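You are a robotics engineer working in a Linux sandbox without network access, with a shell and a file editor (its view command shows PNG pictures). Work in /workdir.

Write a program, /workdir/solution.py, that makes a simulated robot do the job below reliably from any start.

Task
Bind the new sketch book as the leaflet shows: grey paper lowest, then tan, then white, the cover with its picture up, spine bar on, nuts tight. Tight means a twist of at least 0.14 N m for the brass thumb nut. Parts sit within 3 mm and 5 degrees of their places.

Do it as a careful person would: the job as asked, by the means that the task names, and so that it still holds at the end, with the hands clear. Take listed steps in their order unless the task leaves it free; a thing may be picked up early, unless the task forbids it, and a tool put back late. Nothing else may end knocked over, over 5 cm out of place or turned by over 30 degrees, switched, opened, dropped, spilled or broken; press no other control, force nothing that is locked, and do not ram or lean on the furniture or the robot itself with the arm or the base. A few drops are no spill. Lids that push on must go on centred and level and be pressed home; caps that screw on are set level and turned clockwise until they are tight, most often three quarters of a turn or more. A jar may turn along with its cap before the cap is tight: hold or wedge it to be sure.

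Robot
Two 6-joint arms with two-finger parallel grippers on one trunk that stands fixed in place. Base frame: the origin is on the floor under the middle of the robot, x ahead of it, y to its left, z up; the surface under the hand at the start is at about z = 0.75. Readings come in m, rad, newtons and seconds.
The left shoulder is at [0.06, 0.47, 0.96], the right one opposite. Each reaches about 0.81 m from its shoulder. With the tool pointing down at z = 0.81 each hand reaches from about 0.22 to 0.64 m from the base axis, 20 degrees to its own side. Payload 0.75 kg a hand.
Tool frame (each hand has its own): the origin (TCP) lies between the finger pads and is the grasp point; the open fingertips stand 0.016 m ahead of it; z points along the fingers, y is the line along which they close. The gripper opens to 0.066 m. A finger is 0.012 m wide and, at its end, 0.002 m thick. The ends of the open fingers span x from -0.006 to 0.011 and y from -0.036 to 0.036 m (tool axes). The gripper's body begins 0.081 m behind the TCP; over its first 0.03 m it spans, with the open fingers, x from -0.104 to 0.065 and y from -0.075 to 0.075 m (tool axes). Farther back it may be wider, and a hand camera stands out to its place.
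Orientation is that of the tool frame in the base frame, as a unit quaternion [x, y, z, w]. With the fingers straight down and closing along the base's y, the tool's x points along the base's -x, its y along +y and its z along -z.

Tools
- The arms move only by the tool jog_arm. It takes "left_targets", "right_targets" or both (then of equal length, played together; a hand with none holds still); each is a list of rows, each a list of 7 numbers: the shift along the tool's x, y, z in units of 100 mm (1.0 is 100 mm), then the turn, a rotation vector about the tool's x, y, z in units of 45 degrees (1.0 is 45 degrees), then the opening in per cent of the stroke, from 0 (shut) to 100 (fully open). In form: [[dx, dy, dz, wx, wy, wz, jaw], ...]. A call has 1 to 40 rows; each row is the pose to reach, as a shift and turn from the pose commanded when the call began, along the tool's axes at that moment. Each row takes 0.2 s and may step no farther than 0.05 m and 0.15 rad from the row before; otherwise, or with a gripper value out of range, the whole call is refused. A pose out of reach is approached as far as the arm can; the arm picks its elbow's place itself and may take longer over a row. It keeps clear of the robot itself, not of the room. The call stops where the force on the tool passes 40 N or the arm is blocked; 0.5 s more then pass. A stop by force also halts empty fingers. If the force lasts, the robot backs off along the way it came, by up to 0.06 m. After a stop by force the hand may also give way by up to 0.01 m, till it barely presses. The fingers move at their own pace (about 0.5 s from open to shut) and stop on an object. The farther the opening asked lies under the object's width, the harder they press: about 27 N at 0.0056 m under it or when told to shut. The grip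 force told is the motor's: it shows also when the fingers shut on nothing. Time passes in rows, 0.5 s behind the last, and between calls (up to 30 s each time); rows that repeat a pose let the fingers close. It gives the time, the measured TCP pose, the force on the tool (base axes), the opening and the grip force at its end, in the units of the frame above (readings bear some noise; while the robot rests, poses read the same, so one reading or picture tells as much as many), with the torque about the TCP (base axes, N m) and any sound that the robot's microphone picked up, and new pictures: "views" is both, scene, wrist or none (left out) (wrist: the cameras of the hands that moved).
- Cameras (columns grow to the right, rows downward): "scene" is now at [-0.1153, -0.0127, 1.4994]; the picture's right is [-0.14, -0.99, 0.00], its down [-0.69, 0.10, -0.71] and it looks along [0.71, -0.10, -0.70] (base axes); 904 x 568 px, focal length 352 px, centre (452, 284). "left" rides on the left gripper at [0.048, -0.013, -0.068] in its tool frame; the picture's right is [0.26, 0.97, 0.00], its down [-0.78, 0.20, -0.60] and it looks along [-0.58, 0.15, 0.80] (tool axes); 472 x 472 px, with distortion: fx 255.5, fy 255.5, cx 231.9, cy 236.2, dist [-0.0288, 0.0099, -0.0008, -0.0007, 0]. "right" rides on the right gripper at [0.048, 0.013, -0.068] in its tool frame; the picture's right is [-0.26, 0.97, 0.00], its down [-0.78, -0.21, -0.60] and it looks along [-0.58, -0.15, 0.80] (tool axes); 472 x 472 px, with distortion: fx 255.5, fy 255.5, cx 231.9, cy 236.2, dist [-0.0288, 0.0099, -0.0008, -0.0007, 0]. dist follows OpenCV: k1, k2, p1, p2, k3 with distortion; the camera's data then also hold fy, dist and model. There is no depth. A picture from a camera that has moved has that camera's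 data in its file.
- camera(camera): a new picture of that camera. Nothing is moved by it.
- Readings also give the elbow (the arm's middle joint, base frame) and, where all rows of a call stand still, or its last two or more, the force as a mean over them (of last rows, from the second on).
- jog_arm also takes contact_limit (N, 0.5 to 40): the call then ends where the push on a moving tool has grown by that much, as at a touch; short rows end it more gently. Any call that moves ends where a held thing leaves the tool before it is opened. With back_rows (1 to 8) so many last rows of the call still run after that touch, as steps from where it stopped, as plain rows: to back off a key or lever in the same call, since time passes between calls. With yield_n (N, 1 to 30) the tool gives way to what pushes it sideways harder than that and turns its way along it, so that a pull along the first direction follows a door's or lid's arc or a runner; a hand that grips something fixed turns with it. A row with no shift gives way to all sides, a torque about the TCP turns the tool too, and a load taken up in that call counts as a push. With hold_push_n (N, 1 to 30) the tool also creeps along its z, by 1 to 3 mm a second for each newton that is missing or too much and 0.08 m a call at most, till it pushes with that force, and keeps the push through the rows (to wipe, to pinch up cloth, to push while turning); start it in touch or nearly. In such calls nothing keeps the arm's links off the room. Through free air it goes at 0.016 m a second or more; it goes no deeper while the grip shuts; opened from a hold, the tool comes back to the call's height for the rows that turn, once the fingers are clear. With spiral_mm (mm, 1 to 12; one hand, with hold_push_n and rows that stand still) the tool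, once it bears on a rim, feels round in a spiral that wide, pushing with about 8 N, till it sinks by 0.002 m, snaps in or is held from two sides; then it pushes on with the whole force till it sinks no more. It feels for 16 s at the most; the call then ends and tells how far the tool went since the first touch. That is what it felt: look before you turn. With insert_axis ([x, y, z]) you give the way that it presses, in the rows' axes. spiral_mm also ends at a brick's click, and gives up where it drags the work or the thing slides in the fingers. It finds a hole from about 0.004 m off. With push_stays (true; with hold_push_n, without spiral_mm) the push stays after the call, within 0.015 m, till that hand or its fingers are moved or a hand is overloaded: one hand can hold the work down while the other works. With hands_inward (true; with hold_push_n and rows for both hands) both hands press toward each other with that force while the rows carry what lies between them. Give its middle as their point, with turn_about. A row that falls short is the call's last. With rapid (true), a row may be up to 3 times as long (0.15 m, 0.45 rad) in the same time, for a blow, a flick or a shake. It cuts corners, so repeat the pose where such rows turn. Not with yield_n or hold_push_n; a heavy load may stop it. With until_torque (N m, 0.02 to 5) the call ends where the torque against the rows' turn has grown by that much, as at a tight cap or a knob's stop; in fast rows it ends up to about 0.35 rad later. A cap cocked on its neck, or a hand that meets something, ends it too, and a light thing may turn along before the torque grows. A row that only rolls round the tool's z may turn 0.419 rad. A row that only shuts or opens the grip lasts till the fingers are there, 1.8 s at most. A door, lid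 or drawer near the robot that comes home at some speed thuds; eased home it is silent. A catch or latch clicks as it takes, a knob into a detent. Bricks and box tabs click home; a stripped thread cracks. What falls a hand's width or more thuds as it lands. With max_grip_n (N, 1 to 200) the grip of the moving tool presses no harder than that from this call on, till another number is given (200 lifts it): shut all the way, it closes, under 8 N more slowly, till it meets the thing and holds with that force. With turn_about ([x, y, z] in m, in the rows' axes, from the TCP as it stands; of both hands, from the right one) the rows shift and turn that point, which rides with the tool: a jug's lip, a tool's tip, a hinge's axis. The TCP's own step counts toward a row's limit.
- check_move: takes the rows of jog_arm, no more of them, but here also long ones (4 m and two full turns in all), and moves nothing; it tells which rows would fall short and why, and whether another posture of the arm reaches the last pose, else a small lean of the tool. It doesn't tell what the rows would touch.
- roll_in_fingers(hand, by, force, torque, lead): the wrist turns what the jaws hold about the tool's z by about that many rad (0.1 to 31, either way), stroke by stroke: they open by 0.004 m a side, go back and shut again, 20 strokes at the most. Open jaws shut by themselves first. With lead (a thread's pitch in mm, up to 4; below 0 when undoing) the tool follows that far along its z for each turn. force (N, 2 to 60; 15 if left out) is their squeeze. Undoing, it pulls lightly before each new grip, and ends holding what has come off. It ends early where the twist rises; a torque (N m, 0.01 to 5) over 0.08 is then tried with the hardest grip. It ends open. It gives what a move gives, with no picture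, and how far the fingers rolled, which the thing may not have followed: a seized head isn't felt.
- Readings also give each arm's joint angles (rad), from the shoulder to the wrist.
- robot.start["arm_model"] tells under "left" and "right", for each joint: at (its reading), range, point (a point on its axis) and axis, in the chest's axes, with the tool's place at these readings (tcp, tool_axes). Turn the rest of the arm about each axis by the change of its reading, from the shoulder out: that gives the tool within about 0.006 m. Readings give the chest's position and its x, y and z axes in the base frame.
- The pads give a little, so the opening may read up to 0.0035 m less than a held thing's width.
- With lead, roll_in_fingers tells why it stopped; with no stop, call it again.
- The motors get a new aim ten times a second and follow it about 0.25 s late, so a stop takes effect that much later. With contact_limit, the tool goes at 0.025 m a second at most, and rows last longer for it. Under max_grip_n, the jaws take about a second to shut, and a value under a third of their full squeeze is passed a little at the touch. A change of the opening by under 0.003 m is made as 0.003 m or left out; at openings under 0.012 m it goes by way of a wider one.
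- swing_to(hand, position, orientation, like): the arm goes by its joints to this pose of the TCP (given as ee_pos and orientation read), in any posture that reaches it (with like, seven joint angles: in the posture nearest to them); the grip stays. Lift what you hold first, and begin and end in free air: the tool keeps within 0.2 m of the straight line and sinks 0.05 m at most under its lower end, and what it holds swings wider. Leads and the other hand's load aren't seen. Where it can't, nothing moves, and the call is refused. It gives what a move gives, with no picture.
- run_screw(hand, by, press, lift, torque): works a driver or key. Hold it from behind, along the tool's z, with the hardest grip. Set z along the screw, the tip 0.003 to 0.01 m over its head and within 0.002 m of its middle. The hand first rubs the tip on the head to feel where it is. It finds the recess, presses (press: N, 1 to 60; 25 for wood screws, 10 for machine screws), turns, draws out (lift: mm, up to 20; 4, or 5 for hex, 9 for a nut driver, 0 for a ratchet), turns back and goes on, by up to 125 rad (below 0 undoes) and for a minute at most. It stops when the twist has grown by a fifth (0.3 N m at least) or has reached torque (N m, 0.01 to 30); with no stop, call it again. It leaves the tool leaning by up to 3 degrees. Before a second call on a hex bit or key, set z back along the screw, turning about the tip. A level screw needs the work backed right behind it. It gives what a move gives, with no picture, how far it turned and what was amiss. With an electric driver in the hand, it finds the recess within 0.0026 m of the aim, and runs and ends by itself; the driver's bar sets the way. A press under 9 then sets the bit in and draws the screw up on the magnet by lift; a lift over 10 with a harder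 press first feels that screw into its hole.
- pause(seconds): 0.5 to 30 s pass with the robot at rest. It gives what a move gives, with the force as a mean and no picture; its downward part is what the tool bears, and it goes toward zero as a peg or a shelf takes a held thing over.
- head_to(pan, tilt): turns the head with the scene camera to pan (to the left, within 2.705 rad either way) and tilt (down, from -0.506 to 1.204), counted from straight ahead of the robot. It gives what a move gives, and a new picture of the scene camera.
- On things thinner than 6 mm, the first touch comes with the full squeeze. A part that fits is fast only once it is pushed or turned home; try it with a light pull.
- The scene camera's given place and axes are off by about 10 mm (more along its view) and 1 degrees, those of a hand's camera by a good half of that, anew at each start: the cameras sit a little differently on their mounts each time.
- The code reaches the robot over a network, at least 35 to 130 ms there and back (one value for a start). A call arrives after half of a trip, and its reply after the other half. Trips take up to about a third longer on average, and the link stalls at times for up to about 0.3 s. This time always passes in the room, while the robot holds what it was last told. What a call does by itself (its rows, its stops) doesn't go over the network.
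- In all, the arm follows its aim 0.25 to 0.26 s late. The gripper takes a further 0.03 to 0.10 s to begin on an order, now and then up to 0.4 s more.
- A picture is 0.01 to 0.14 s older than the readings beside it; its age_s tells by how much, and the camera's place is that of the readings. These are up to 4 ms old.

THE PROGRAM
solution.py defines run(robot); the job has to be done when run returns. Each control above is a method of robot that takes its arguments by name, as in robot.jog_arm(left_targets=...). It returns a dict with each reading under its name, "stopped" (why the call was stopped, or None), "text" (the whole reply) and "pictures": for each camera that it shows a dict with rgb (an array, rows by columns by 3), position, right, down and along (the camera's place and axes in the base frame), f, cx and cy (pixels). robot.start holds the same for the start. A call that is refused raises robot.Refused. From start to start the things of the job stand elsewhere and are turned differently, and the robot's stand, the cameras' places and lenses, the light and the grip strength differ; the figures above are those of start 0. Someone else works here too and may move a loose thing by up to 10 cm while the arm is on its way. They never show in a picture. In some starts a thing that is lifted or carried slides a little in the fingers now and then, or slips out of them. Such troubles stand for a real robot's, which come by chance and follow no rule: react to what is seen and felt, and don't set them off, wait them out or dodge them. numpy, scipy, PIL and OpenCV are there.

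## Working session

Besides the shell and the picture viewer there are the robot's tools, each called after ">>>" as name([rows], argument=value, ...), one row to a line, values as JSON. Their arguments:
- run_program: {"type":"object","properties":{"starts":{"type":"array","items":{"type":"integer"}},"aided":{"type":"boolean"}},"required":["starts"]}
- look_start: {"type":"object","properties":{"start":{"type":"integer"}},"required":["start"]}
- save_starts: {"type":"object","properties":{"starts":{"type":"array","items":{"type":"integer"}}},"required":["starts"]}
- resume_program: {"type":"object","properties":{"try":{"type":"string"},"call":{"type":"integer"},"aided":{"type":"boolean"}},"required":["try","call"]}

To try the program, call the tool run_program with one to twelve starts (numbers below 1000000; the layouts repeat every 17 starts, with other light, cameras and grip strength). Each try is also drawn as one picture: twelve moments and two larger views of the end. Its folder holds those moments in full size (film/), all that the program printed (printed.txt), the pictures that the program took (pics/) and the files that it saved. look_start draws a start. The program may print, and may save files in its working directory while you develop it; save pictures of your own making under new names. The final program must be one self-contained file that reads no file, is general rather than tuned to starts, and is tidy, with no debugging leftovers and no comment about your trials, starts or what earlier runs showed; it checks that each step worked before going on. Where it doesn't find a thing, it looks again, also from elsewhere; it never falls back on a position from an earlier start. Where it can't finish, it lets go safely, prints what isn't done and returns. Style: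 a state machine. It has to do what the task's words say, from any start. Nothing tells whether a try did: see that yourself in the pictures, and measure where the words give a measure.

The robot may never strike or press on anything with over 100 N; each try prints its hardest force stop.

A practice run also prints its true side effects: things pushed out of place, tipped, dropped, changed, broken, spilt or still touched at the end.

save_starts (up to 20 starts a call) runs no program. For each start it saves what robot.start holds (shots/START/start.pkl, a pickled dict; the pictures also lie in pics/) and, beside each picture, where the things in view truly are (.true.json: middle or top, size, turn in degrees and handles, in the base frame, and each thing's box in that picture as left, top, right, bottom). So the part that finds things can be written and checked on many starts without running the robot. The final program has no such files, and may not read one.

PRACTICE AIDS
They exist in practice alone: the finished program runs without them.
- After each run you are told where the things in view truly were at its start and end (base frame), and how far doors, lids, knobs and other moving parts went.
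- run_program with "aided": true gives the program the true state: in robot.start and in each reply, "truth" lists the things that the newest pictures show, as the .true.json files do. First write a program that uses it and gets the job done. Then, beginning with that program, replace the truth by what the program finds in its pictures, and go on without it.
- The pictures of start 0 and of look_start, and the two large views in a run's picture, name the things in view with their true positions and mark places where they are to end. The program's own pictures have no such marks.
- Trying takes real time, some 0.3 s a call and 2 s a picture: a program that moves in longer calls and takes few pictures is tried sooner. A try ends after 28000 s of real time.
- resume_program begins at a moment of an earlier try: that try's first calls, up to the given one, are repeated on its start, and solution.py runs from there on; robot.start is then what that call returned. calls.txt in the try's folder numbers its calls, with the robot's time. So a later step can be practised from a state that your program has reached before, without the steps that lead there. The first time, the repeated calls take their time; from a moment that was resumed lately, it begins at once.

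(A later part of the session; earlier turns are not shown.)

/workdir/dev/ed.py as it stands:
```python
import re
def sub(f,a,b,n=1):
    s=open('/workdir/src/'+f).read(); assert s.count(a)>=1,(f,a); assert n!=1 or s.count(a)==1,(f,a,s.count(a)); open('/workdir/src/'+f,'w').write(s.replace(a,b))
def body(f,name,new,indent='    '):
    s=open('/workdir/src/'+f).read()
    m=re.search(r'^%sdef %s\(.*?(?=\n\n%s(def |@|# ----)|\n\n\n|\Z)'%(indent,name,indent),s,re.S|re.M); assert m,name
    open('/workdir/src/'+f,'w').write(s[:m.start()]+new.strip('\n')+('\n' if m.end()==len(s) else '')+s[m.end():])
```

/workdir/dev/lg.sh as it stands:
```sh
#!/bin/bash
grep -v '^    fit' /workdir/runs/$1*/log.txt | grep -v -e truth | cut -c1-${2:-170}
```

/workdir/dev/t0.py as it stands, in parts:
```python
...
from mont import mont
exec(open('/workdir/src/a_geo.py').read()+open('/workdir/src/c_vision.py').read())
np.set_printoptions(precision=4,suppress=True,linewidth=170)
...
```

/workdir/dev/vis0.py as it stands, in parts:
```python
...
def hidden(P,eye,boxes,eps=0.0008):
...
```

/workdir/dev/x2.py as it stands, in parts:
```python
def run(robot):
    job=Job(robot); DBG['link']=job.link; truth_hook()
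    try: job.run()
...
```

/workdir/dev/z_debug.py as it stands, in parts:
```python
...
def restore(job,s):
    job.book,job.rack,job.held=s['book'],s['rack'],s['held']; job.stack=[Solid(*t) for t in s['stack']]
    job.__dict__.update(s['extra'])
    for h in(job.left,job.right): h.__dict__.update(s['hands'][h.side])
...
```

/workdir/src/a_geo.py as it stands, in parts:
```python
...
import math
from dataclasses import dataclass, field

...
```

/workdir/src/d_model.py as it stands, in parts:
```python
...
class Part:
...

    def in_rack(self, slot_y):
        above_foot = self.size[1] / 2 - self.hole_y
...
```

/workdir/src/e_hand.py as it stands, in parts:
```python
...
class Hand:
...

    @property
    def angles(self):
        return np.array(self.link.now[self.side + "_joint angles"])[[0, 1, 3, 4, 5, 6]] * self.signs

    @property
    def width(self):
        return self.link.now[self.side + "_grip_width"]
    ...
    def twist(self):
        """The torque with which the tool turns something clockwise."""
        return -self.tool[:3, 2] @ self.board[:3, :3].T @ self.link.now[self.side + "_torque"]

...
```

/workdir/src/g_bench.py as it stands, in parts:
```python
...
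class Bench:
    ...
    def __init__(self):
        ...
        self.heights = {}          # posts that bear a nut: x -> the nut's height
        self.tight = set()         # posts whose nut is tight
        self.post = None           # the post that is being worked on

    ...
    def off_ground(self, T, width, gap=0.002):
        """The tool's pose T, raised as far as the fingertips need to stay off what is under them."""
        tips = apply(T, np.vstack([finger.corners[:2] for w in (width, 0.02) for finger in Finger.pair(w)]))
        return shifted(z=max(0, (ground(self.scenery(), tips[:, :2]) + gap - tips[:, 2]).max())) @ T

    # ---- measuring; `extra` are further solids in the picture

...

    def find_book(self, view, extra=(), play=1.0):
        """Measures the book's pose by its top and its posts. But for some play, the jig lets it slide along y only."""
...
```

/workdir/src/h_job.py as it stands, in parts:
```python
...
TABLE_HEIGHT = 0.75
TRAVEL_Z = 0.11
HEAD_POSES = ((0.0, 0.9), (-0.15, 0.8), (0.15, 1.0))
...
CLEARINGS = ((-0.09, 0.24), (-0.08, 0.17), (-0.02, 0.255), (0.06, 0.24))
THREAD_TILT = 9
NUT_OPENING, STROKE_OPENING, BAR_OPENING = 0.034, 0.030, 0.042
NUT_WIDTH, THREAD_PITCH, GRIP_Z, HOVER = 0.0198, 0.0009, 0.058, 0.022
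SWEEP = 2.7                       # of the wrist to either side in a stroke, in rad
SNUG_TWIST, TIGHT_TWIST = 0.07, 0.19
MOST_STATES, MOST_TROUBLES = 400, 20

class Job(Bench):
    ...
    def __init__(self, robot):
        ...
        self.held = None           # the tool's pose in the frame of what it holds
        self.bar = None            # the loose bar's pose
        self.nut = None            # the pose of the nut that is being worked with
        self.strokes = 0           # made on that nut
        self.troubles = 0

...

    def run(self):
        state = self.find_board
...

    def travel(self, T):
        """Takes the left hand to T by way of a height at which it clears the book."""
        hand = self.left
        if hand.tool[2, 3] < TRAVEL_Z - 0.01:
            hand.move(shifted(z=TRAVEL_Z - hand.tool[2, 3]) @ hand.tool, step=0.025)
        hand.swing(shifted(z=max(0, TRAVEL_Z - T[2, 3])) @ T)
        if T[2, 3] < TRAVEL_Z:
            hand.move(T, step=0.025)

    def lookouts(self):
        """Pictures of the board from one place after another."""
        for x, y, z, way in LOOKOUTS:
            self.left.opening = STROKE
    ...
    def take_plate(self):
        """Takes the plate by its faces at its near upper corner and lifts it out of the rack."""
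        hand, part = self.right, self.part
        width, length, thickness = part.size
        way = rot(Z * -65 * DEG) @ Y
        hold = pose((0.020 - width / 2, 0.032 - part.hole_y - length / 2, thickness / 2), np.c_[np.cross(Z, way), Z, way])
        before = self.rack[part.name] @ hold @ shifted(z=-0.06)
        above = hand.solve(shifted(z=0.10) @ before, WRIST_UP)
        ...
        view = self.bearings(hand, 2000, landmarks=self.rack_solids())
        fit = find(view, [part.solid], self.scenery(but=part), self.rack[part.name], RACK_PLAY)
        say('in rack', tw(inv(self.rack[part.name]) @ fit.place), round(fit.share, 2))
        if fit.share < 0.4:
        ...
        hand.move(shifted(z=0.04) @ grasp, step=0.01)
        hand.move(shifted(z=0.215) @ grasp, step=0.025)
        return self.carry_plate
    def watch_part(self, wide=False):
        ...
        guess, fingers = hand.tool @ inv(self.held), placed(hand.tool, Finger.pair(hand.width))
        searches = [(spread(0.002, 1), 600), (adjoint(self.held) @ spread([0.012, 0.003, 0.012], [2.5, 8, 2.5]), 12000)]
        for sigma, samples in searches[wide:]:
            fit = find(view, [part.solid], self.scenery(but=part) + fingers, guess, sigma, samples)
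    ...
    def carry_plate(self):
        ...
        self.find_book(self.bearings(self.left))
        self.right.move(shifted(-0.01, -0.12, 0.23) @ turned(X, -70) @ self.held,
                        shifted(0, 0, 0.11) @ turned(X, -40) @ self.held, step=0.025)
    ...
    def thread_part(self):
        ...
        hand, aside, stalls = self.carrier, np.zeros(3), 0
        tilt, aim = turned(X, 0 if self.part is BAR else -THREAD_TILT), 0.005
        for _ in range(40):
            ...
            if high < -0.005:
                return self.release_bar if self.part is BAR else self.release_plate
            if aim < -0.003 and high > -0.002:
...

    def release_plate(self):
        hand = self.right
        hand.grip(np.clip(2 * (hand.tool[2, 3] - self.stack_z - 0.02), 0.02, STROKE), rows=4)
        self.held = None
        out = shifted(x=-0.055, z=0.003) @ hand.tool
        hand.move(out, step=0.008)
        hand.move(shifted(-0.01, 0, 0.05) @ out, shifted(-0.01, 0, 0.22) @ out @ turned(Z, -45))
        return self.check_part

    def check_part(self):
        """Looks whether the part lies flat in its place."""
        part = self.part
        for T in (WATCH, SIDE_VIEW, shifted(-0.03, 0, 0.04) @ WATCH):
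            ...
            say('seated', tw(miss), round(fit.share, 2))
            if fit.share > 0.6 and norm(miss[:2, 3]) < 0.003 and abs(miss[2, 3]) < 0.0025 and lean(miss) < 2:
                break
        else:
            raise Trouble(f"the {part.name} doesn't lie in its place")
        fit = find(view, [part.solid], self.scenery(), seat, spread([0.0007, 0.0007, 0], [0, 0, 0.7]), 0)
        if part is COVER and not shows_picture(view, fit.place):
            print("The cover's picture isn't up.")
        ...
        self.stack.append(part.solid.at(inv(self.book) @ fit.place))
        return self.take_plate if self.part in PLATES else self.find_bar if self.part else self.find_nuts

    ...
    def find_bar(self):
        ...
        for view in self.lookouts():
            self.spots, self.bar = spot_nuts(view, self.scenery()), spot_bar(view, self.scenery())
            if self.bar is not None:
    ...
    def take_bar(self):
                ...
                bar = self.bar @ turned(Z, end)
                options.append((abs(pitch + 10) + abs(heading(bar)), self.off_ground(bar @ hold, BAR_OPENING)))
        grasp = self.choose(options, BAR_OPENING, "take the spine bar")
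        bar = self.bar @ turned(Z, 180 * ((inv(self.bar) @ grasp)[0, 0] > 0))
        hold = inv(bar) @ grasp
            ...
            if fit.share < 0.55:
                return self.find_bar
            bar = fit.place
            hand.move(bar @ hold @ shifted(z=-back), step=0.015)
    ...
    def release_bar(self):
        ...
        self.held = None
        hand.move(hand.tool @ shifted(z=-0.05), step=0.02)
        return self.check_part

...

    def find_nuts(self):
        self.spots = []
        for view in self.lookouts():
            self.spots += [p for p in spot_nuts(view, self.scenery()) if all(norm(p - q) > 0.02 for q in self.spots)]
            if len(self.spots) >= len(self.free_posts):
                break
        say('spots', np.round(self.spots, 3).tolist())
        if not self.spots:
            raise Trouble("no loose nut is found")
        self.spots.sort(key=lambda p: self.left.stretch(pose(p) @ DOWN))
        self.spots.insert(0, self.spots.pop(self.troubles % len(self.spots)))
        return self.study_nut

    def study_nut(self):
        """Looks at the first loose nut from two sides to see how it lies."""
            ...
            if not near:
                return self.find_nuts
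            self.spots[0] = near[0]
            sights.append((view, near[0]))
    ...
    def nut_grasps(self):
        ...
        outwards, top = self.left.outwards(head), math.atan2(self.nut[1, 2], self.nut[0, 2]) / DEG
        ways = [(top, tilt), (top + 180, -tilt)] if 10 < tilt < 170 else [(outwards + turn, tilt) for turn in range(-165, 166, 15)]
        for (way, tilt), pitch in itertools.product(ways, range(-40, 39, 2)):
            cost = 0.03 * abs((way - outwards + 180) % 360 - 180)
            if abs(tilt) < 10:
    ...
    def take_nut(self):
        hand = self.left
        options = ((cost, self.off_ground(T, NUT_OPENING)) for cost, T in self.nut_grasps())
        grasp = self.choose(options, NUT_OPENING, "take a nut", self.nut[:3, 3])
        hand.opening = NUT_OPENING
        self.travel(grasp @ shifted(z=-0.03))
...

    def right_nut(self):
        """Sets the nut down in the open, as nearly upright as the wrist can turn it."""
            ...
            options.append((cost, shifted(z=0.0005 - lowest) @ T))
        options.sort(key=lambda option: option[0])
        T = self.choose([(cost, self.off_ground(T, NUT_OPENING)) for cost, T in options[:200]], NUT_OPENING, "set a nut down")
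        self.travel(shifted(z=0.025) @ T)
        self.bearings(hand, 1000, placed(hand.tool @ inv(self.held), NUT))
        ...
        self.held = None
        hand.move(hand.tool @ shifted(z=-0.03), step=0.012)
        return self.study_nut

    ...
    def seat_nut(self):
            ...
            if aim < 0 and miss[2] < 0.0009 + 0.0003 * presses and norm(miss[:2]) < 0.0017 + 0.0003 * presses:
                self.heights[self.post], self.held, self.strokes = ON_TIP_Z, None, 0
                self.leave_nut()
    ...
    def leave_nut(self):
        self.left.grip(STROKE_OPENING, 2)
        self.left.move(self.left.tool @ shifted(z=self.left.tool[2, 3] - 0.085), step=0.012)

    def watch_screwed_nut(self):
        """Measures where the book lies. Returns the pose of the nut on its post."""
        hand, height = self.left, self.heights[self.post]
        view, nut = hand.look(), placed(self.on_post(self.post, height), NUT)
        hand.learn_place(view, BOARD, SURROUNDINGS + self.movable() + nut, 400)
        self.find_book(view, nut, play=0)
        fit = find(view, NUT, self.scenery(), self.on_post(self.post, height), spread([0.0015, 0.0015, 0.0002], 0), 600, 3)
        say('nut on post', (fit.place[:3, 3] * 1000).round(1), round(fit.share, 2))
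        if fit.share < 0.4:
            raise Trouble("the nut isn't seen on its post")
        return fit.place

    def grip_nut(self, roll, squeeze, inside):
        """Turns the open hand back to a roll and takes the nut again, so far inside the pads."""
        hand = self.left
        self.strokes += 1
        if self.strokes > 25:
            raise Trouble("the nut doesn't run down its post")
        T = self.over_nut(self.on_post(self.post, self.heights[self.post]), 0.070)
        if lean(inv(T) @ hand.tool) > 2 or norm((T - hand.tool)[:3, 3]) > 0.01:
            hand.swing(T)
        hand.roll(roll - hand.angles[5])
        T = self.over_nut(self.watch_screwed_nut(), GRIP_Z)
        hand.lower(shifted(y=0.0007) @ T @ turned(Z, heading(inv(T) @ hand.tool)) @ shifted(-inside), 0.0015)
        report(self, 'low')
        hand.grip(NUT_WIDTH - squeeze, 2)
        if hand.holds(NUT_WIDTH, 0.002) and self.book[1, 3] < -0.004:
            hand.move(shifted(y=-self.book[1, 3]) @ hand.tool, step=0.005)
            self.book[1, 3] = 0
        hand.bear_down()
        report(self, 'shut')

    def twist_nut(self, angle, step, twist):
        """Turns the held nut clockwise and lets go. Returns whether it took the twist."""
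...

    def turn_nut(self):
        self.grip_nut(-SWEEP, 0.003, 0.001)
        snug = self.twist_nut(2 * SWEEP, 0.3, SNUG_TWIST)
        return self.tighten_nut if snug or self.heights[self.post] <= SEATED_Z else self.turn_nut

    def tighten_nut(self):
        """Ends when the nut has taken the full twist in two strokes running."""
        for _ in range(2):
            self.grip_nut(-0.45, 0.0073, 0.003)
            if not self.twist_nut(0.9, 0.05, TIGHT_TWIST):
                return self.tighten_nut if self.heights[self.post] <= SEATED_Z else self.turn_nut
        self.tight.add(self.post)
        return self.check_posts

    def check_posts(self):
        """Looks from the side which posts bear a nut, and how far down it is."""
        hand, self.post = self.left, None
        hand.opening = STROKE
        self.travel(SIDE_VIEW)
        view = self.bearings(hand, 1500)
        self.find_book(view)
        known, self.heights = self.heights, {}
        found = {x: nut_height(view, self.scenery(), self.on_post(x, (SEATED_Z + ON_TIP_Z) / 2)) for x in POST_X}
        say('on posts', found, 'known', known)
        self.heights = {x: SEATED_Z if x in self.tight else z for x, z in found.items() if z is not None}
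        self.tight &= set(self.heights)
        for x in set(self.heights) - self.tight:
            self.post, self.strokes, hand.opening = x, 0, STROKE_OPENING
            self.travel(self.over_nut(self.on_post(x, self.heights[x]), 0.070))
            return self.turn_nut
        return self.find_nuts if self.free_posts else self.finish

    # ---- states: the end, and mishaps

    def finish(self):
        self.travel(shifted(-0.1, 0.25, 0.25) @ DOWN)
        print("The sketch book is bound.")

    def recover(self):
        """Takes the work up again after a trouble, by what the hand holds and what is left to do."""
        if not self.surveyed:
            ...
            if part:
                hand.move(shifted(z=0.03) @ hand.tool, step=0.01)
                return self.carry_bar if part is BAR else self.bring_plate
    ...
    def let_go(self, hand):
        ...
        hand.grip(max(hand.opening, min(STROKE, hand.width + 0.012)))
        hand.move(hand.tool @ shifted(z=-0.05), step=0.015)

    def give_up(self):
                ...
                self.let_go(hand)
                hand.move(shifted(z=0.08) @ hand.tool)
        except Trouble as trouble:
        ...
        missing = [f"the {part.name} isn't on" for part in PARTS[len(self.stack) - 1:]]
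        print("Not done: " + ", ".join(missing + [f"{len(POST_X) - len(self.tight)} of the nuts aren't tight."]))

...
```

```bash
cd /workdir; python - <<'E'
exec(open('dev/ed.py').read())
sub('e_hand.py','''-self.tool[:3, 2] @ self.board[:3, :3].T @ self.link.now''','''-self.tool[:3, 2] @ self.link.now''')
G='g_bench.py'; H='h_job.py'
sub(G,'''        self.tight = set()         # posts whose nut is tight
''','''        self.firm = Counter()      # post -> strokes in which its nut has taken the full twist
''')
sub('a_geo.py','''from dataclasses''','''from collections import Counter
from dataclasses''')
sub(G,'''for w in (width, 0.02) for''','''for w in (width, min(width, 0.02)) for''')
sub(G,'''    # ---- measuring;''','''    def hidden(self, spot, eye):
        """The share of a nut at a spot that the scenery hides from an eye."""
        rays = spot + 0.009 * np.array([X, -X, Y, -Y]) - 0.002 * Z - eye
        return np.mean(cast(placed(pose(-eye), self.scenery()), rays, Z)[0] < 1)

    # ---- measuring;''')
sub(G,'''    def find_book(self''','''    def loose_nuts(self, view):
        """Where a picture shows nuts that aren't on the posts."""
        taken = np.array([self.on_post(x, 0)[:2, 3] for x in POST_X])
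        return [p for p in spot_nuts(view, self.scenery()) if norm(taken - p[:2], axis=1).min() > 0.011]

    def find_book(self''')
sub(H,'''THREAD_TILT = 9
''','')
sub(H,'''GRIP_Z, HOVER = 0.0198, 0.0009, 0.058, 0.022''','''GRIP_Z, HOVER = 0.0198, 0.0009, 0.0588, 0.022''')
sub(H,'''SNUG_TWIST, TIGHT_TWIST = 0.07, 0.19
MOST_STATES, MOST_TROUBLES = 400, 20''','''TIGHT_TWIST, FULL_TWIST = 0.17, 0.25     # readings, which include some 0.03 N m of the wrist's friction
MOST_STATES, MOST_TROUBLES = 400, 25''')
sub(H,'''        self.strokes = 0           # made on that nut
''','''        self.strokes = Counter()   # post -> hard strokes made on its nut
''')
sub(H,'''    def run(self):''','''    @property
    def change(self):
        """From -1 to 1 and different after each trouble, so that no try is repeated exactly."""
        return math.sin(2 * self.troubles)

    def run(self):''')
body(H,'travel','''
    def travel(self, T):
        """Takes the left hand to T. It turns where it is clear of the book and the leaflet."""
        hand = self.left
        up, over = (shifted(z=max(0, TRAVEL_Z - U[2, 3])) @ U for U in (hand.tool, T))
        start, end = (shifted(min(0, TRAVEL_X - U[0, 3])) @ U for U in (up, over))
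        if norm(start - hand.tool) > 0.01:
            hand.withdraw(up, start, step=0.025)
        hand.swing(end)
        if norm(end - T) > 0:
            hand.move(over, T, step=0.025)
''')
sub(H,'TRAVEL_Z = 0.11','TRAVEL_X, TRAVEL_Z = 0.08, 0.11')
body(H,'choose','''
    def choose(self, options, width, but=None):
        """The cheapest of (cost, pose) options at which the left hand has room, also on its way down; or None."""
        hand, obstacles = self.left, self.obstacles(but)
        for _, wanted in sorted(options, key=lambda option: option[0]):
            if hand.stretch(wanted) < REACH:
                T = self.off_ground(wanted, width)
                way = (T, T @ shifted(z=-0.035), shifted(z=0.035) @ T)
                if norm(T - wanted) < 0.006 and all(hand.fits(U, obstacles, width) for U in way):
                    return T
        return None
''')
sub(H,'''        way = rot(Z * -65 * DEG) @ Y
        hold = pose((0.020 - width / 2, 0.032 -''','''        way = rot(Z * -63 * DEG) @ Y
        hold = pose((0.022 - width / 2, 0.060 -''')
sub(H,'''hold @ shifted(z=-0.06)''','''hold @ shifted(z=-0.055)''')
sub(H,'''by its faces at its near upper corner and''','''by its faces at its near edge and''')
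sub(H,'''        fit = find(view, [part.solid], self.scenery(but=part), self.rack[part.name], RACK_PLAY)
''','''        for play, samples in ((RACK_PLAY, 600), (spread([0.015, 0.003, 0.004], [2, 2, 2]), 5000)):
            fit = find(view, [part.solid], self.scenery(but=part), self.rack[part.name], play, samples)
            if fit.share > 0.6:
                break
''')
sub(H,'''        hand.move(shifted(z=0.215) @ grasp, step=0.025)''','''        hand.move(shifted(z=LIFT) @ grasp, step=0.025)''')
sub(H,'''NUT_OPENING, STROKE_OPENING''','''LIFT = 0.275                      # takes a plate over its neighbours even if it has slid down in the fingers
NUT_OPENING, STROKE_OPENING''')
sub(H,'''        searches = [(spread(0.002, 1), 600), (adjoint(self.held) @ spread([0.012, 0.003, 0.012], [2.5, 8, 2.5]), 12000)]
''','''        searches = [(spread(0.002, 1), 600)] + [(adjoint(self.held) @ spread([slide, 0.003, slide], [2.5, turn, 2.5]), samples)
                                                for slide, turn, samples in ((0.012, 8, 12000), (0.03, 12, 40000))]
''')
sub(H,'''shifted(-0.01, -0.12, 0.23)''','''shifted(-0.01, -0.12, LIFT)''')
sub(H,'''turned(X, 0 if self.part is BAR else -THREAD_TILT), 0.005''','''turned(X, {BAR.name: 0, COVER.name: -12}.get(self.part.name, -9)), 0.005''')
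body(H,'release_plate','''
    def release_plate(self):
        """Opens as far as the lower finger stays off the stack, and draws the fingers out sideways."""
        hand = self.right
        depth = (hand.tool @ shifted(z=0.016))[0, 3] + COVER.size[0] / 2
        hand.grip(np.clip(2 * (hand.tool[2, 3] - self.stack_z - 0.5 * depth - 0.002), 0.018, STROKE), rows=4)
        self.held = None
        out = shifted(x=-depth - 0.018, z=0.003) @ hand.tool
        hand.move(out, step=0.008)
        hand.withdraw(shifted(-0.01, 0, 0.05) @ out, shifted(-0.01, 0, 0.22) @ out @ turned(Z, -45), step=0.035)
        return self.check_part
''')
sub(H,'''self.spots, self.bar = spot_nuts(view, self.scenery()), spot_bar''','''self.spots, self.bar = self.loose_nuts(view), spot_bar''')
sub(H,'''self.off_ground(bar @ hold, BAR_OPENING)))
        grasp = self.choose(options, BAR_OPENING, "take the spine bar")
''','''bar @ hold))
        grasp = self.choose(options, BAR_OPENING)
        if grasp is None:
            raise Trouble("the hand has no room to take the spine bar")
''')
sub(H,'''abs(pitch + 10) + abs(heading(bar))''','''abs(pitch + 10 + 10 * self.change) + abs(heading(bar))''')
sub(H,'''                return self.find_bar
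            bar = fit''','''                raise Trouble("the spine bar isn't where it was seen")
            bar = fit''')
body(H,'find_nuts','''
    def find_nuts(self):
        self.spots = []
        for count, view in enumerate(self.lookouts()):
            self.spots += [p for p in self.loose_nuts(view) if all(norm(p - q) > 0.02 for q in self.spots)]
            if len(self.spots) >= len(self.free_posts) and count >= self.troubles % 4:
                break
        say('spots', np.round(self.spots, 3).tolist())
        if not self.spots:
            raise Trouble("no loose nut is found")
        self.spots.sort(key=lambda p: self.left.stretch(pose(p) @ DOWN))
        self.spots.insert(0, self.spots.pop(self.troubles % len(self.spots)))
        return self.study_nut
''')
body(H,'study_nut','''
    def nut_views(self, spot, turn_wanted, earlier):
        """Poses for a close picture of a nut, cheapest where it is in plain sight from a new side."""
        for turn, height, pitch in itertools.product(range(-120, 121, 15), (0.05, 0.07, 0.09), range(0, -41, -10)):
            T = pose(spot) @ turned(Z, self.left.outwards(spot) + turn) @ turned(Y, pitch) @ DOWN @ shifted(0.035, 0, -height)
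            eye = (T @ self.left.mount)[:3, 3]
            if self.left.stretch(T) < REACH and all(norm(np.cross(unit(eye - spot), unit(other - spot))) > 0.3 for other in earlier):
                yield abs(turn - turn_wanted) + 1000 * height + 0.5 * abs(pitch) + 800 * self.hidden(spot, eye), T

    def study_nut(self):
        """Looks at the first loose nut from two sides to see how it lies."""
        hand, sights = self.left, []
        hand.opening = STROKE
        for side in (-1, 1):
            spot, earlier = self.spots[0], [view.pose[:3, 3] for view, _ in sights]
            T = self.choose(self.nut_views(spot, 55 * side + 30 * self.change, earlier), STROKE, spot)
            if T is None:
                raise Trouble("the hand has no room to look at a nut")
            self.travel(T)
            view = self.bearings(hand, 1500)
            self.spots[0] = min(self.loose_nuts(view), key=lambda p: norm(p - spot), default=spot + 1)
            if norm(self.spots[0] - spot) > 0.025:
                raise Trouble("a nut isn't where it was seen")
            sights.append((view, self.spots[0]))
        self.nut = resting_nut(sights, self.scenery())
        if self.nut is None:
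            raise Trouble("it isn't plain how a nut lies")
        return self.take_nut
''')
sub(H,'''for turn in range(-165, 166, 15)]''','''for turn in range(-170, 171, 10)]''')
sub(H,'''abs((way - outwards + 180) % 360 - 180)''','''abs((way - outwards - 60 * self.change + 180) % 360 - 180)''')
sub(H,'''        options = ((cost, self.off_ground(T, NUT_OPENING)) for cost, T in self.nut_grasps())
        grasp = self.choose(options, NUT_OPENING, "take a nut", self.nut[:3, 3])
''','''        grasp = self.choose(self.nut_grasps(), NUT_OPENING, self.nut[:3, 3])
        if grasp is None:
            return self.draw_nut
''')
sub(H,'''                return self.find_nuts
            self.nut = fit''','''                raise Trouble("the nut isn't where it was seen")
            self.nut = fit''')
sub(H,'''    def right_nut(self):''','''    def draw_nut(self):
        """Draws a nut out of a corner where it can't be grasped, with the shut fingertips on its top."""
        hand, middle = self.left, self.nut[:3, 3]
        obstacles = [solid for solid in self.obstacles(middle) if solid.distance([middle + 0.1 * Z - 0.1 * Z * 0])[0] > -1]
        obstacles = [solid for solid in self.obstacles(middle) if solid.distance([middle + 0.008 * Z])[0] > 0]
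        ways = [rot(Z * degrees * DEG) @ X * DRAW for degrees in range(0, 360, 10)]
        rooms = [min(solid.distance(middle + 0.008 * Z + np.outer([0.25, 0.5, 0.75, 1], way)).min() for solid in obstacles)
                 for way in ways]
        way = min(ways, key=lambda way: 0)
        top = middle + Z * (0.006 if lean(self.nut) % 175 < 10 else 0.009)
        options = ((pitch + 0.2 * abs(turn) + 0.02 * abs(roll),
                    pose(top) @ turned(Z, hand.outwards(top) + turn) @ turned(Y, -pitch) @ turned(Z, roll)
                    @ DOWN @ shifted(-0.0043, 0, -0.016))
                   for pitch in range(0, 51, 5) for turn in range(-60, 61, 10) for roll in range(-160, 181, 20))
        return None

    def right_nut(self):''')
E
```

```text
(no output)
```

```bash
cd /workdir; python - <<'E'
exec(open('dev/ed.py').read())
G='g_bench.py'; H='h_job.py'
body(H,'draw_nut','''
    def draw_nut(self):
        """Draws a nut out of a corner where it can't be grasped, with the shut fingertips on its top."""
        hand, middle = self.left, self.nut[:3, 3]
        ring = np.array([rot(Z * degrees * DEG) @ X for degrees in range(0, 360, 10)])

        def cost(way):
            swept = np.vstack([middle + s * way + r * ring for s, r in ((0.25, 0.009), (0.5, 0.011), (0.75, 0.015), (1, 0.02))])
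            blocked = np.mean(ground(self.obstacles(middle), swept[:, :2]) > middle[2])
            return 2 * blocked + hand.stretch(pose(middle + way) @ DOWN)

        way = min(0.05 * ring, key=cost)
        top = pose(middle - 0.03 * way + Z * (0.009 if 10 < lean(self.nut) < 170 else 0.006)) @ turned(Z, hand.outwards(middle))
        options = ((pitch + 0.2 * abs(turn) + 0.02 * abs(roll),
                    top @ turned(Z, turn) @ turned(Y, -pitch) @ turned(Z, roll) @ DOWN @ shifted(-0.0043, 0, -0.016))
                   for pitch in range(0, 51, 5) for turn in range(-60, 61, 10) for roll in range(-160, 181, 20))
        T = self.choose(options, 0, middle, [pose(s * way) for s in (0.3, 0.6, 1)])
        if T is None:
            raise Trouble("the hand has no room to take a nut")
        hand.opening = 0
        self.travel(T @ shifted(z=-0.03))
        self.bearings(hand, 1000)
        hand.move(shifted(z=0.004) @ T, step=0.01)
        hand.settle(shifted(z=0.004) @ T, 0.0015)
        pressed = shifted(z=-0.003) @ T
        hand.move(pressed, pose(way) @ pressed, step=0.004)
        hand.withdraw(hand.tool @ shifted(z=-0.03))
        return self.find_nuts
''')
sub(H,'''    def choose(self, options, width, but=None):
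        """The cheapest of (cost, pose) options at which the left hand has room, also on its way down; or None."""''',
'''    def choose(self, options, width, but=None, onward=()):
        """The cheapest of (cost, pose) options at which the left hand has room, also on its way there and on; or None."""''')
sub(H,'''shifted(z=0.035) @ T)
                if norm''','''shifted(z=0.035) @ T, *(shift @ T for shift in onward))
                if norm''')
sub(H,'''        options.sort(key=lambda option: option[0])
        T = self.choose([(cost, self.off_ground(T, NUT_OPENING)) for cost, T in options[:200]], NUT_OPENING, "set a nut down")
''','''        T = self.choose(options, NUT_OPENING)
        if T is None:
            raise Trouble("the hand has no room to set a nut down")
''')
sub(H,'''self.heights[self.post], self.held, self.strokes = ON_TIP_Z, None, 0''','''self.heights[self.post], self.held = ON_TIP_Z, None''')
sub(H,'''        self.left.move(self.left.tool @ shifted(z=self.left.tool[2, 3] - 0.085), step=0.012)''','''        self.left.withdraw(self.left.tool @ shifted(z=self.left.tool[2, 3] - 0.086), step=0.012)''')
body(H,'watch_screwed_nut','''
    def watch_screwed_nut(self):
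        """Measures where the book lies. Returns the pose of the nut on its post."""
        hand, height = self.left, self.heights[self.post]
        view, nut = hand.look(), placed(self.on_post(self.post, height), NUT)
        hand.learn_place(view, BOARD, SURROUNDINGS + self.movable() + nut, 400)
        self.find_book(view, nut, play=0)
        seen = nut_on_post(view, self.scenery(), self.on_post(self.post, height), 0.0015)
        if seen is None:
            raise Trouble("the nut isn't seen on its post")
        sight = seen[:3, 3] - view.pose[:3, 3]
        say('nut on post', ((seen[:3, 3] + sight * (height - seen[2, 3]) / sight[2]) * 1000).round(1), 0)
        return pose(sight * (height - seen[2, 3]) / sight[2]) @ seen
''')
body(H,'grip_nut','''
    def grip_nut(self, roll, squeeze, inside):
        """Turns the open hand back to a roll and takes the nut again, so far inside the pads."""
        hand, height = self.left, self.heights[self.post]
        T = self.over_nut(self.on_post(self.post, height), 0.070)
        if lean(inv(T) @ hand.tool) > 2 or norm((T - hand.tool)[:3, 3]) > 0.01:
            hand.swing(T)
        hand.roll(roll - hand.angles[5])
        T = self.over_nut(self.watch_screwed_nut(), max(GRIP_Z, height - 0.003))
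        hand.lower(shifted(y=0.0007) @ T @ turned(Z, heading(inv(T) @ hand.tool)) @ shifted(-inside), 0.0015)
        report(self, 'low')
        hand.grip(NUT_WIDTH - squeeze, 2)
        if not hand.holds(NUT_WIDTH, 0.002):
            raise Trouble("the nut on the post isn't between the fingers")
        if self.book[1, 3] < -BOOK_PLAY:
            hand.move(shifted(y=-self.book[1, 3]) @ hand.tool, step=0.005)
            self.book[1, 3] = 0
        hand.hold_height()
        report(self, 'shut')
''')
s=open('src/'+H).read(); a=s.index('    def twist_nut'); b=s.index('    # ---- states: the end')
open('src/'+H,'w').write(s[:a]+'''    def turn_nut(self):
        """One long stroke with a light grip."""
        hand = self.left
        self.grip_nut(-SWEEP, 0.003, 0.001)
        start = hand.angles[5]
        hand.roll(2 * SWEEP, 0.3)
        sunk = (hand.angles[5] - start) / (2 * math.pi) * THREAD_PITCH
        self.heights[self.post] = max(SEATED_Z, self.heights[self.post] - sunk)
        report(self, 'turned %.2f firm 0 height %.1f' % (hand.angles[5] - start, self.heights[self.post] * 1000))
        self.leave_nut()
        return self.turn_nut if self.heights[self.post] > SEATED_Z else self.tighten_nut

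    def tighten_nut(self):
        """Turns the nut on in small steps with the hardest grip, until the twist is full or the stroke is over."""
        hand, twists = self.left, [0]
        self.grip_nut(-0.9, 0.0073, 0.003)
        self.strokes[self.post] += 1
        while hand.holds(NUT_WIDTH, 0.002) and twists[-1] < FULL_TWIST and hand.angles[5] < 0.9 and len(twists) < 30:
            hand.roll(np.clip((FULL_TWIST + 0.03 - twists[-1]) / 2, 0.04, 0.1))
            twists.append(hand.twist)
        report(self, 'turned %.2f firm %d height %.1f' % (hand.angles[5] + 0.9, max(twists) > 0.21, self.heights[self.post] * 1000))
        say('   twists', np.round(twists, 2).tolist())
        self.leave_nut()
        self.firm[self.post] += max(twists) > max(TIGHT_TWIST, 0.22 - 0.01 * self.strokes[self.post])
        return self.check_posts

    def check_posts(self):
        """Looks from the side which posts bear a nut and how far down it is, and picks what to do next.

        Once all nuts are on, each is tightened again, since its neighbours may have relieved it.
        """
        hand, self.post = self.left, None
        hand.opening = STROKE
        self.travel(shifted(0.015 * self.change) @ SIDE_VIEW)
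        view = self.bearings(hand, 1500)
        self.find_book(view)
        self.heights = {}
        for x in POST_X:
            nut = nut_on_post(view, self.scenery(), self.on_post(x, (SEATED_Z + ON_TIP_Z) / 2), 0.0007)
            if nut is not None and (not self.firm[x] or nut[2, 3] > SEATED_Z + 0.0008 + 0.0002 * self.strokes[x]):
                self.heights[x], self.firm[x] = max(nut[2, 3], SEATED_Z), 0
            elif self.firm[x]:
                self.heights[x] = SEATED_Z
        say('on posts', self.heights, dict(self.firm), dict(self.strokes))
        due = [x for x in self.heights if self.firm[x] < (1 if self.free_posts else 2)]
        if not due and not self.free_posts and self.book[1, 3] < -BOOK_PLAY and self.firm[0] < 4:
            due = [0]
        if not due:
            return self.find_nuts if self.free_posts else self.finish
        self.post, hand.opening = min(due, key=lambda x: (self.firm[x], -x)), STROKE_OPENING
        if self.strokes[self.post] >= MOST_STROKES:
            return self.give_up
        self.travel(self.over_nut(self.on_post(self.post, self.heights[self.post]), 0.070))
        return self.tighten_nut if self.firm[self.post] else self.turn_nut

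'''+s[b:])
sub(H,'MOST_STATES, MOST_TROUBLES = 400, 25','MOST_STATES, MOST_TROUBLES, MOST_STROKES = 400, 25, 12')
sub(H,'SWEEP = 2.7 ','BOOK_PLAY = 0.0025                # how far the book may slide out of its jig before it is drawn back\nSWEEP = 2.7 ')
sub(H,'''        hand.move(hand.tool @ shifted(z=-0.05), step=0.015)''','''        hand.withdraw(hand.tool @ shifted(z=-0.05), step=0.015)''')
sub(H,'''                hand.move(shifted(z=0.08) @ hand.tool)''','''                hand.withdraw(shifted(z=0.08) @ hand.tool)''')
sub(H,'''{len(POST_X) - len(self.tight)}''','''{sum(not self.firm[x] for x in POST_X)}''')
sub(H,'''        hand.move(hand.tool @ shifted(z=-0.03), step=0.012)
        return self.study_nut''','''        hand.withdraw(hand.tool @ shifted(z=-0.03), step=0.012)
        return self.study_nut''')
sub(H,'''        hand.move(hand.tool @ shifted(z=-0.05), step=0.02)
        return self.check_part''','''        hand.withdraw(hand.tool @ shifted(z=-0.05))
        return self.check_part''')
sub(H,'''                hand.move(shifted(z=0.03) @ hand.tool, step=0.01)''','''                hand.withdraw(shifted(z=0.03) @ hand.tool, step=0.01)''')
E
sed -i "s/    job.__dict__.update(s\['extra'\])/    job.__dict__.update(s['extra'])\n    if not isinstance(job.strokes,Counter): job.strokes=Counter(); job.firm=Counter({x:1 for x in job.tight})/" dev/z_debug.py
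dev/mk.sh dev/z_debug.py dev/x2.py; ls runs/028_start9/state* | head -40 | xargs -n1 basename | tr '\n' ' '; dev/lg.sh 028_start9 | grep '==' | sed -n 20,60p | tr '\n' ' '
```

```text
UNDEFINED attr tight 1849
state000.pkl state006.pkl state016.pkl state021.pkl state030.pkl state032.pkl state034.pkl state041.pkl state044.pkl state045.pkl state052.pkl state054.pkl state056.pkl state067.pkl state070.pkl state072.pkl state081.pkl state083.pkl state085.pkl state092.pkl state095.pkl state096.pkl state105.pkl state107.pkl state109.pkl state118.pkl state121.pkl state122.pkl state125.pkl state132.pkl state136.pkl state145.pkl state148.pkl state150.pkl state154.pkl state161.pkl state170.pkl state173.pkl state180.pkl state189.pkl [92 125s] == release_plate [95 132s] == check_part [96 132s] == take_plate [105 144s] == carry_plate [107 149s] == bring_plate [109 152s] == thread_part [118 157s] == release_plate [121 164s] == check_part [122 164s] == find_bar [125 172s] == take_bar [132 180s] == carry_bar [136 183s] == thread_part [145 190s] == release_bar [148 194s] == check_part [150 198s] == find_nuts [154 205s] == study_nut [161 220s] == take_nut [170 232s] == carry_nut [173 237s] == seat_nut [180 243s] == turn_nut [189 256s] == turn_nut [200 274s] == turn_nut [211 290s] == turn_nut [221 306s] == turn_nut [229 320s] == turn_nut [238 336s] == turn_nut [246 353s] == tighten_nut [254 368s] == tighten_nut [262 381s] == tighten_nut [280 410s] == tighten_nut [288 424s] == tighten_nut [297 438s] == tighten_nut [308 454s] == tighten_nut [319 472s] == tighten_nut [335 502s] == check_posts [339 506s] == find_nuts [344 515s] == study_nut [351 528s] == take_nut [360 541s] == carry_nut [363 546s] == seat_nut [370 552s] == turn_nut 
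```

>>> run_program(starts=[6,9,2], aided=true)

```text
start 6: the program ran to its end; ended at 188 s after 138 calls; force stops 0; side effects: none; picture: runs/031_start6/film.png
truly, at the start (base frame, m): back cover with posts middle [0.425, -0.095, 0.804], turned -90.0 degrees; grey paper block middle [0.415, -0.345, 0.86], turned 167.0 degrees; tan paper block middle [0.415, -0.435, 0.86], turned 143.0 degrees; white paper block middle [0.415, -0.3, 0.86], turned 152.0 degrees; front cover with daisies middle [0.415, -0.388, 0.863], turned 90.0 degrees; spine bar middle [0.415, 0.08, 0.776], turned -90.0 degrees; brass thumb nut middle [0.299, 0.025, 0.769], turned -146.0 degrees; brass thumb nut middle [0.373, 0.123, 0.769], turned 121.0 degrees; brass thumb nut middle [0.422, 0.293, 0.756], turned 125.0 degrees; binding drawing board middle [0.515, -0.13, 0.773], turned -90.0 degrees; leaflet middle [0.672, -0.13, 0.895], turned -90.0 degrees
truly, at the end (base frame, m): back cover with posts middle [0.424, -0.094, 0.804], turned -90.0 degrees; grey paper block middle [0.423, -0.093, 0.792], turned -90.0 degrees; tan paper block middle [0.423, -0.092, 0.797], turned -91.0 degrees; white paper block middle [0.425, -0.092, 0.802], turned -90.0 degrees; front cover with daisies middle [0.422, -0.094, 0.816], turned -92.0 degrees; spine bar middle [0.415, 0.08, 0.776], turned -90.0 degrees; brass thumb nut middle [0.299, 0.025, 0.769], turned -146.0 degrees; brass thumb nut middle [0.373, 0.123, 0.769], turned 121.0 degrees; brass thumb nut middle [0.422, 0.293, 0.756], turned 125.0 degrees; binding drawing board middle [0.515, -0.13, 0.773], turned -90.0 degrees; leaflet middle [0.672, -0.13, 0.895], turned -90.0 degrees
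check_part: the front cover doesn't lie in its place
Not done: the front cover isn't on, the spine bar isn't on, 3 of the nuts aren't tight.

start 9: the program ran to its end; ended at 182 s after 131 calls; force stops 0; side effects: none; picture: runs/031_start9/film.png
truly, at the start (base frame, m): back cover with posts middle [0.425, -0.045, 0.804], turned -90.0 degrees; grey paper block middle [0.415, -0.295, 0.86], turned 163.0 degrees; tan paper block middle [0.415, -0.385, 0.86], turned 139.0 degrees; white paper block middle [0.415, -0.25, 0.86], turned 147.0 degrees; front cover with daisies middle [0.415, -0.338, 0.863], turned 90.0 degrees; spine bar middle [0.415, 0.13, 0.776], turned -90.0 degrees; brass thumb nut middle [0.519, 0.258, 0.769], turned 148.0 degrees; brass thumb nut middle [0.529, 0.031, 0.769], turned -48.0 degrees; brass thumb nut middle [0.335, 0.058, 0.769], turned 4.0 degrees; binding drawing board middle [0.515, -0.08, 0.773], turned -90.0 degrees; leaflet middle [0.672, -0.08, 0.895], turned -90.0 degrees
truly, at the end (base frame, m): back cover with posts middle [0.424, -0.044, 0.804], turned -90.0 degrees; grey paper block middle [0.423, -0.043, 0.792], turned -90.0 degrees; tan paper block middle [0.423, -0.043, 0.797], turned -90.0 degrees; white paper block middle [0.424, -0.042, 0.802], turned -91.0 degrees; front cover with daisies middle [0.421, -0.043, 0.817], turned -92.0 degrees; spine bar middle [0.415, 0.13, 0.776], turned -90.0 degrees; brass thumb nut middle [0.519, 0.258, 0.769], turned 148.0 degrees; brass thumb nut middle [0.529, 0.031, 0.769], turned -48.0 degrees; brass thumb nut middle [0.335, 0.058, 0.769], turned 4.0 degrees; binding drawing board middle [0.515, -0.08, 0.773], turned -90.0 degrees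; leaflet middle [0.672, -0.08, 0.895], turned -90.0 degrees
check_part: the front cover doesn't lie in its place
Not done: the front cover isn't on, the spine bar isn't on, 3 of the nuts aren't tight.

start 2: the program ran to its end; ended at 182 s after 140 calls; force stops 0; side effects: none; picture: runs/031_start2/film.png
truly, at the start (base frame, m): back cover with posts middle [0.525, 0.005, 0.804], turned -90.0 degrees; grey paper block middle [0.515, -0.245, 0.86], turned 165.0 degrees; tan paper block middle [0.515, -0.335, 0.86], turned 140.0 degrees; white paper block middle [0.515, -0.2, 0.86], turned 149.0 degrees; front cover with daisies middle [0.515, -0.288, 0.863], turned 90.0 degrees; spine bar middle [0.515, 0.18, 0.776], turned -90.0 degrees; brass thumb nut middle [0.56, 0.352, 0.756], turned 87.0 degrees; brass thumb nut middle [0.664, 0.227, 0.769], turned 48.0 degrees; brass thumb nut middle [0.408, 0.152, 0.769], turned 110.0 degrees; binding drawing board middle [0.615, -0.03, 0.773], turned -90.0 degrees; daisy card set middle [0.64, -0.707, 0.759], turned -93.0 degrees
truly, at the end (base frame, m): back cover with posts middle [0.524, 0.006, 0.804], turned -90.0 degrees; grey paper block middle [0.524, 0.007, 0.792], turned -90.0 degrees; tan paper block middle [0.522, 0.008, 0.797], turned -91.0 degrees; white paper block middle [0.525, 0.008, 0.802], turned -90.0 degrees; front cover with daisies middle [0.521, 0.007, 0.817], turned -92.0 degrees; spine bar middle [0.515, 0.18, 0.776], turned -90.0 degrees; brass thumb nut middle [0.56, 0.352, 0.756], turned 87.0 degrees; brass thumb nut middle [0.664, 0.227, 0.769], turned 48.0 degrees; brass thumb nut middle [0.408, 0.152, 0.769], turned 110.0 degrees; binding drawing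 board middle [0.615, -0.03, 0.773], turned -90.0 degrees; leaflet middle [0.772, -0.03, 0.895], turned -90.0 degrees
check_part: the front cover doesn't lie in its place
Not done: the front cover isn't on, the spine bar isn't on, 3 of the nuts aren't tight.
```

```bash
cd /workdir; dev/lg.sh 031_start9 200 | tail -42; grep -h 'in hand' runs/031*/log.txt
```

```text
[71 104s] seated [-1.0 -2.4 0.2 | 0.3 -0.1 -0.2] 0.82
[71 104s] == take_plate
[74 108s] in rack [0.3 0.8 0.6 | 0.0 -0.6 0.2] 0.72
[76 111s] width 0.0041 23.1
[78 115s] == carry_plate
[79 115s] book [-0.5 0.1 0.0 | 0.0 0.0 -0.1] 0.62
[80 119s] == bring_plate
[81 119s] in hand [1.7 -2.9 -1.0 | 0.4 0.5 -0.6] [ -43.7 -110.     3.6]
[82 122s] == thread_part
[83 122s] holes [[-0.6, -32.8, 22.6], [-0.6, -32.9, 22.8], [-0.6, -33.0, 23.0]] aim 5.0 aside [0. 0. 0.] [-1.4, -5.1, 3.1]
[85 124s] holes [[0.9, -0.3, 2.9], [0.9, -0.5, 3.0], [0.9, -0.7, 3.2]] aim 4.0 aside [0. 0. 0.] [-2.0, -5.2, 3.9]
[87 126s] holes [[-0.9, 1.5, -0.0], [-0.9, 1.6, 0.1], [-0.9, 1.7, 0.1]] aim -1.8 aside [0. 0. 0.] [-3.8, -5.0, 3.8]
[89 127s] holes [[1.7, 0.5, 0.2], [1.7, 0.6, 0.1], [1.7, 0.7, 0.0]] aim 1.0 aside [0. 0. 0.] [1.5, 3.6, -7.8]
[91 128s] holes [[1.1, 0.5, 0.5], [1.1, 0.5, 0.4], [1.1, 0.5, 0.2]] aim 1.0 aside [0. 0. 0.] [2.1, 3.0, -7.8]
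[93 129s] holes [[0.7, -0.0, -5.2], [0.7, -0.1, -5.3], [0.7, -0.1, -5.4]] aim -4.5 aside [0. 0. 0.] [-2.8, -5.2, 3.3]
[93 129s] == release_plate
[96 136s] == check_part
[97 136s] posts [-0.4 -0.0 0.0 | 0.0 -0.0 -0.0] 0.79
[97 136s] seated [-0.8 -0.2 0.8 | 0.1 0.2 -0.9] 1.0
[97 136s] == take_plate
[100 140s] in rack [0.3 -0.1 -0.1 | -0.1 -0.0 -0.3] 0.94
[103 144s] width 0.0023 23.0
[105 149s] == carry_plate
[106 149s] book [-0.4 -0.0 0.0 | 0.0 -0.0 -0.1] 0.92
[107 154s] == bring_plate
[108 154s] in hand [1.4 -3.2 -3.7 | -0.1 0.5 -0.1] [ -46.3 -112.1    5. ]
[109 157s] == thread_part
[110 157s] holes [[-0.2, -33.4, 23.4], [-0.2, -33.5, 23.2], [-0.2, -33.6, 23.1]] aim 5.0 aside [0. 0. 0.] [-2.5, -5.4, 3.2]
[112 159s] holes [[-0.1, 0.4, 2.3], [-0.1, 0.3, 2.3], [-0.1, 0.2, 2.4]] aim 4.0 aside [0. 0. 0.] [-1.5, -5.1, 3.7]
[114 160s] holes [[0.8, -0.2, -3.4], [0.8, -0.3, -3.4], [0.8, -0.5, -3.4]] aim -2.6 aside [0. 0. 0.] [-2.0, -4.3, 4.5]
[116 161s] holes [[0.7, -0.8, -7.3], [0.7, -0.9, -7.2], [0.7, -1.0, -7.1]] aim -8.4 aside [0. 0. 0.] [-2.1, -3.9, 4.1]
[116 161s] == release_plate
[119 168s] == check_part
[120 168s] posts [-0.9 0.3 0.0 | 0.0 -0.0 -0.2] 0.58
[120 168s] seated [-0.4 -0.1 10.7 | 0.3 9.1 -1.9] 0.9
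[123 171s] posts [-0.9 0.6 0.0 | -0.0 -0.0 -0.2] 0.59
[123 171s] seated [-0.5 -0.2 0.4 | 0.0 0.8 -2.0] 0.54
[126 174s] posts [-1.8 1.0 0.0 | -0.0 -0.0 -0.5] 0.65
[126 174s] seated [-0.0 -0.4 10.2 | 0.1 9.0 -1.7] 0.91
[126 174s] TROUBLE the front cover doesn't lie in its place
[126 174s] == recover
[128 177s] == give_up
[32 51s] in hand [0.5 -1.7 -0.8 | -0.3 -0.3 -0.3] [ -41.8 -110.8    3.3]
[56 84s] in hand [1.6 -1.6 0.3 | 0.3 -0.1 -0.3] [ -43.  -111.1    3. ]
[79 115s] in hand [-3.2 -2.0 -0.1 | 0.3 0.4 1.9] [ -43.  -109.4    3.1]
[115 154s] in hand [0.5 -2.1 -1.0 | -0.3 -0.1 -0.2] [ -45.4 -111.9    1.7]
[32 52s] in hand [0.1 -1.1 -2.3 | -0.3 -0.1 0.0] [ -43.2 -109.8    3.9]
[55 88s] in hand [1.0 -1.2 -3.1 | -0.2 -0.2 -0.3] [ -45.4 -110.3    4.4]
[79 120s] in hand [-2.3 -2.1 2.6 | 0.1 -0.3 -0.2] [ -39.9 -109.5   -0.2]
[111 158s] in hand [2.1 -2.8 -8.6 | -0.3 1.4 -0.0] [ -47.  -112.5    7.1]
[31 52s] in hand [0.2 -3.9 -1.1 | 0.1 0.4 -0.3] [ -42.3 -108.2    3.1]
[57 87s] in hand [1.5 -1.8 -1.4 | 0.2 0.3 -0.4] [ -44.2 -109.6    3.8]
[81 119s] in hand [1.7 -2.9 -1.0 | 0.4 0.5 -0.6] [ -43.7 -110.     3.6]
[108 154s] in hand [1.4 -3.2 -3.7 | -0.1 0.5 -0.1] [ -46.3 -112.1    5. ]
```

```bash
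cd /workdir; python - <<'E'
exec(open('dev/ed.py').read())
G='g_bench.py'; H='h_job.py'
sub('d_model.py','''    def in_rack(self, slot_y):''','''    @property
    def hold(self):
        """The tool's pose on a plate: by its faces, at the edge that is nearest to the robot."""
        width, length, thickness = self.size
        way = rot(Z * -63 * DEG) @ Y
        return pose((0.014 - width / 2, 0.048 - self.hole_y - length / 2, thickness / 2), np.c_[np.cross(Z, way), Z, way])

    def in_rack(self, slot_y):''')
body(H,'take_plate','''
    def grasp_plate(self, place):
        hand, part = self.right, self.part
        hand.move(place @ part.hold, step=0.015)
        hand.settle(place @ part.hold, 0.002)
        hand.grip(0)
        say('width', hand.width, self.link.now['right_finger_force'])
        if not hand.holds(part.size[2]):
            raise Trouble(f"the {part.name} isn't between the fingers")
        self.held = inv(place) @ hand.tool

    def take_plate(self):
        """Lifts the next plate out of the rack."""
        hand, part = self.right, self.part
        before = self.rack[part.name] @ part.hold @ shifted(z=-0.05)
        above = hand.solve(shifted(z=0.10) @ before, WRIST_UP)
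        if above is None:
            raise Trouble(f"the {part.name} is out of reach")
        hand.opening = 0.030
        hand.go([above])
        hand.move(before)
        hand.settle(before, 0.003)
        view = self.bearings(hand, 2000, landmarks=self.rack_solids())
        for play, samples in ((RACK_PLAY, 600), (spread([0.015, 0.003, 0.004], [2, 2, 2]), 5000)):
            fit = find(view, [part.solid], self.scenery(but=part), self.rack[part.name], play, samples)
            if fit.share > 0.6:
                break
        say('in rack', tw(inv(self.rack[part.name]) @ fit.place), round(fit.share, 2))
        if fit.share < 0.4:
            raise Trouble(f"the {part.name} isn't seen in the rack")
        self.grasp_plate(fit.place)
        hand.move(shifted(z=0.04) @ fit.place @ part.hold, step=0.01)
        hand.move(shifted(z=LIFT) @ fit.place @ part.hold, step=0.025)
        return self.carry_plate

    def retake_plate(self):
        """Takes a plate again that hangs on the tip of a post, with its near edge in the air."""
        hand = self.right
        before = self.loose @ self.part.hold @ shifted(z=-0.045)
        hand.opening = 0.015
        hand.move(shifted(z=0.05) @ before, before)
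        hand.settle(before, 0.0015)
        self.grasp_plate(self.loose)
        return self.thread_part
''')
sub(H,'''turned(X, {BAR.name: 0, COVER.name: -12}.get(self.part.name, -9)), 0.005''','''turned(X, 0 if self.part is BAR else -THREAD_TILT), 0.005''')
sub(H,'''LIFT = 0.275 ''','''THREAD_TILT = 9
LIFT = 0.265 ''')
sub(H,'''        hand = self.right
        depth = ''','''        hand = self.right
        hand.move(shifted(z=0.046 - (hand.tool @ inv(self.held))[2, 3]) @ hand.tool, step=0.005)
        say('lowered', tw(inv(self.on_post(0, self.stack_z)) @ hand.tool @ inv(self.held)))
        depth = ''')
sub(H,'''0.5 * depth - 0.002), 0.018, STROKE)''','''0.5 * depth), 0.018, STROKE)''')
sub(H,'''shifted(x=-depth - 0.018, z=0.003)''','''shifted(x=-depth - 0.018)''')
sub(H,'''        self.bar = None            # the loose bar's pose
        self.nut = None            # the pose of the nut that is being worked with
''','''        self.loose = None          # the pose of the thing that is to be picked up
''')
s=open('src/'+H).read(); s=re.sub(r'self\.(bar|nut)\b','self.loose',s); open('src/'+H,'w').write(s)
sub(H,'''            if fit.share > 0.6 and norm(miss[:2, 3]) < 0.003 and abs(miss[2, 3]) < 0.0025 and lean(miss) < 2:
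                break
''','''            if fit.share > 0.6 and norm(miss[:2, 3]) < 0.003 and abs(miss[2, 3]) < 0.0025 and lean(miss) < 2:
                break
            if fit.share > 0.7 and part in PLATES and (miss @ part.hold)[2, 3] > 0.014:
                self.loose = fit.place
                return self.retake_plate
''')
E
sed -i "s/^    if not isinstance(job.strokes,Counter)/    if 'nut' in s['extra']: job.loose=job.nut if job.nut is not None else job.bar\n&/" dev/z_debug.py
dev/res.sh 031_start9 119 check_part find_bar 12; dev/lg.sh 031_start9 | grep -n '119 '
```

```text
UNDEFINED attr nut 1871
UNDEFINED attr bar 1871
UNDEFINED attr nut 1871
UNDEFINED attr tight 1872
73:[119 168s] == check_part
```

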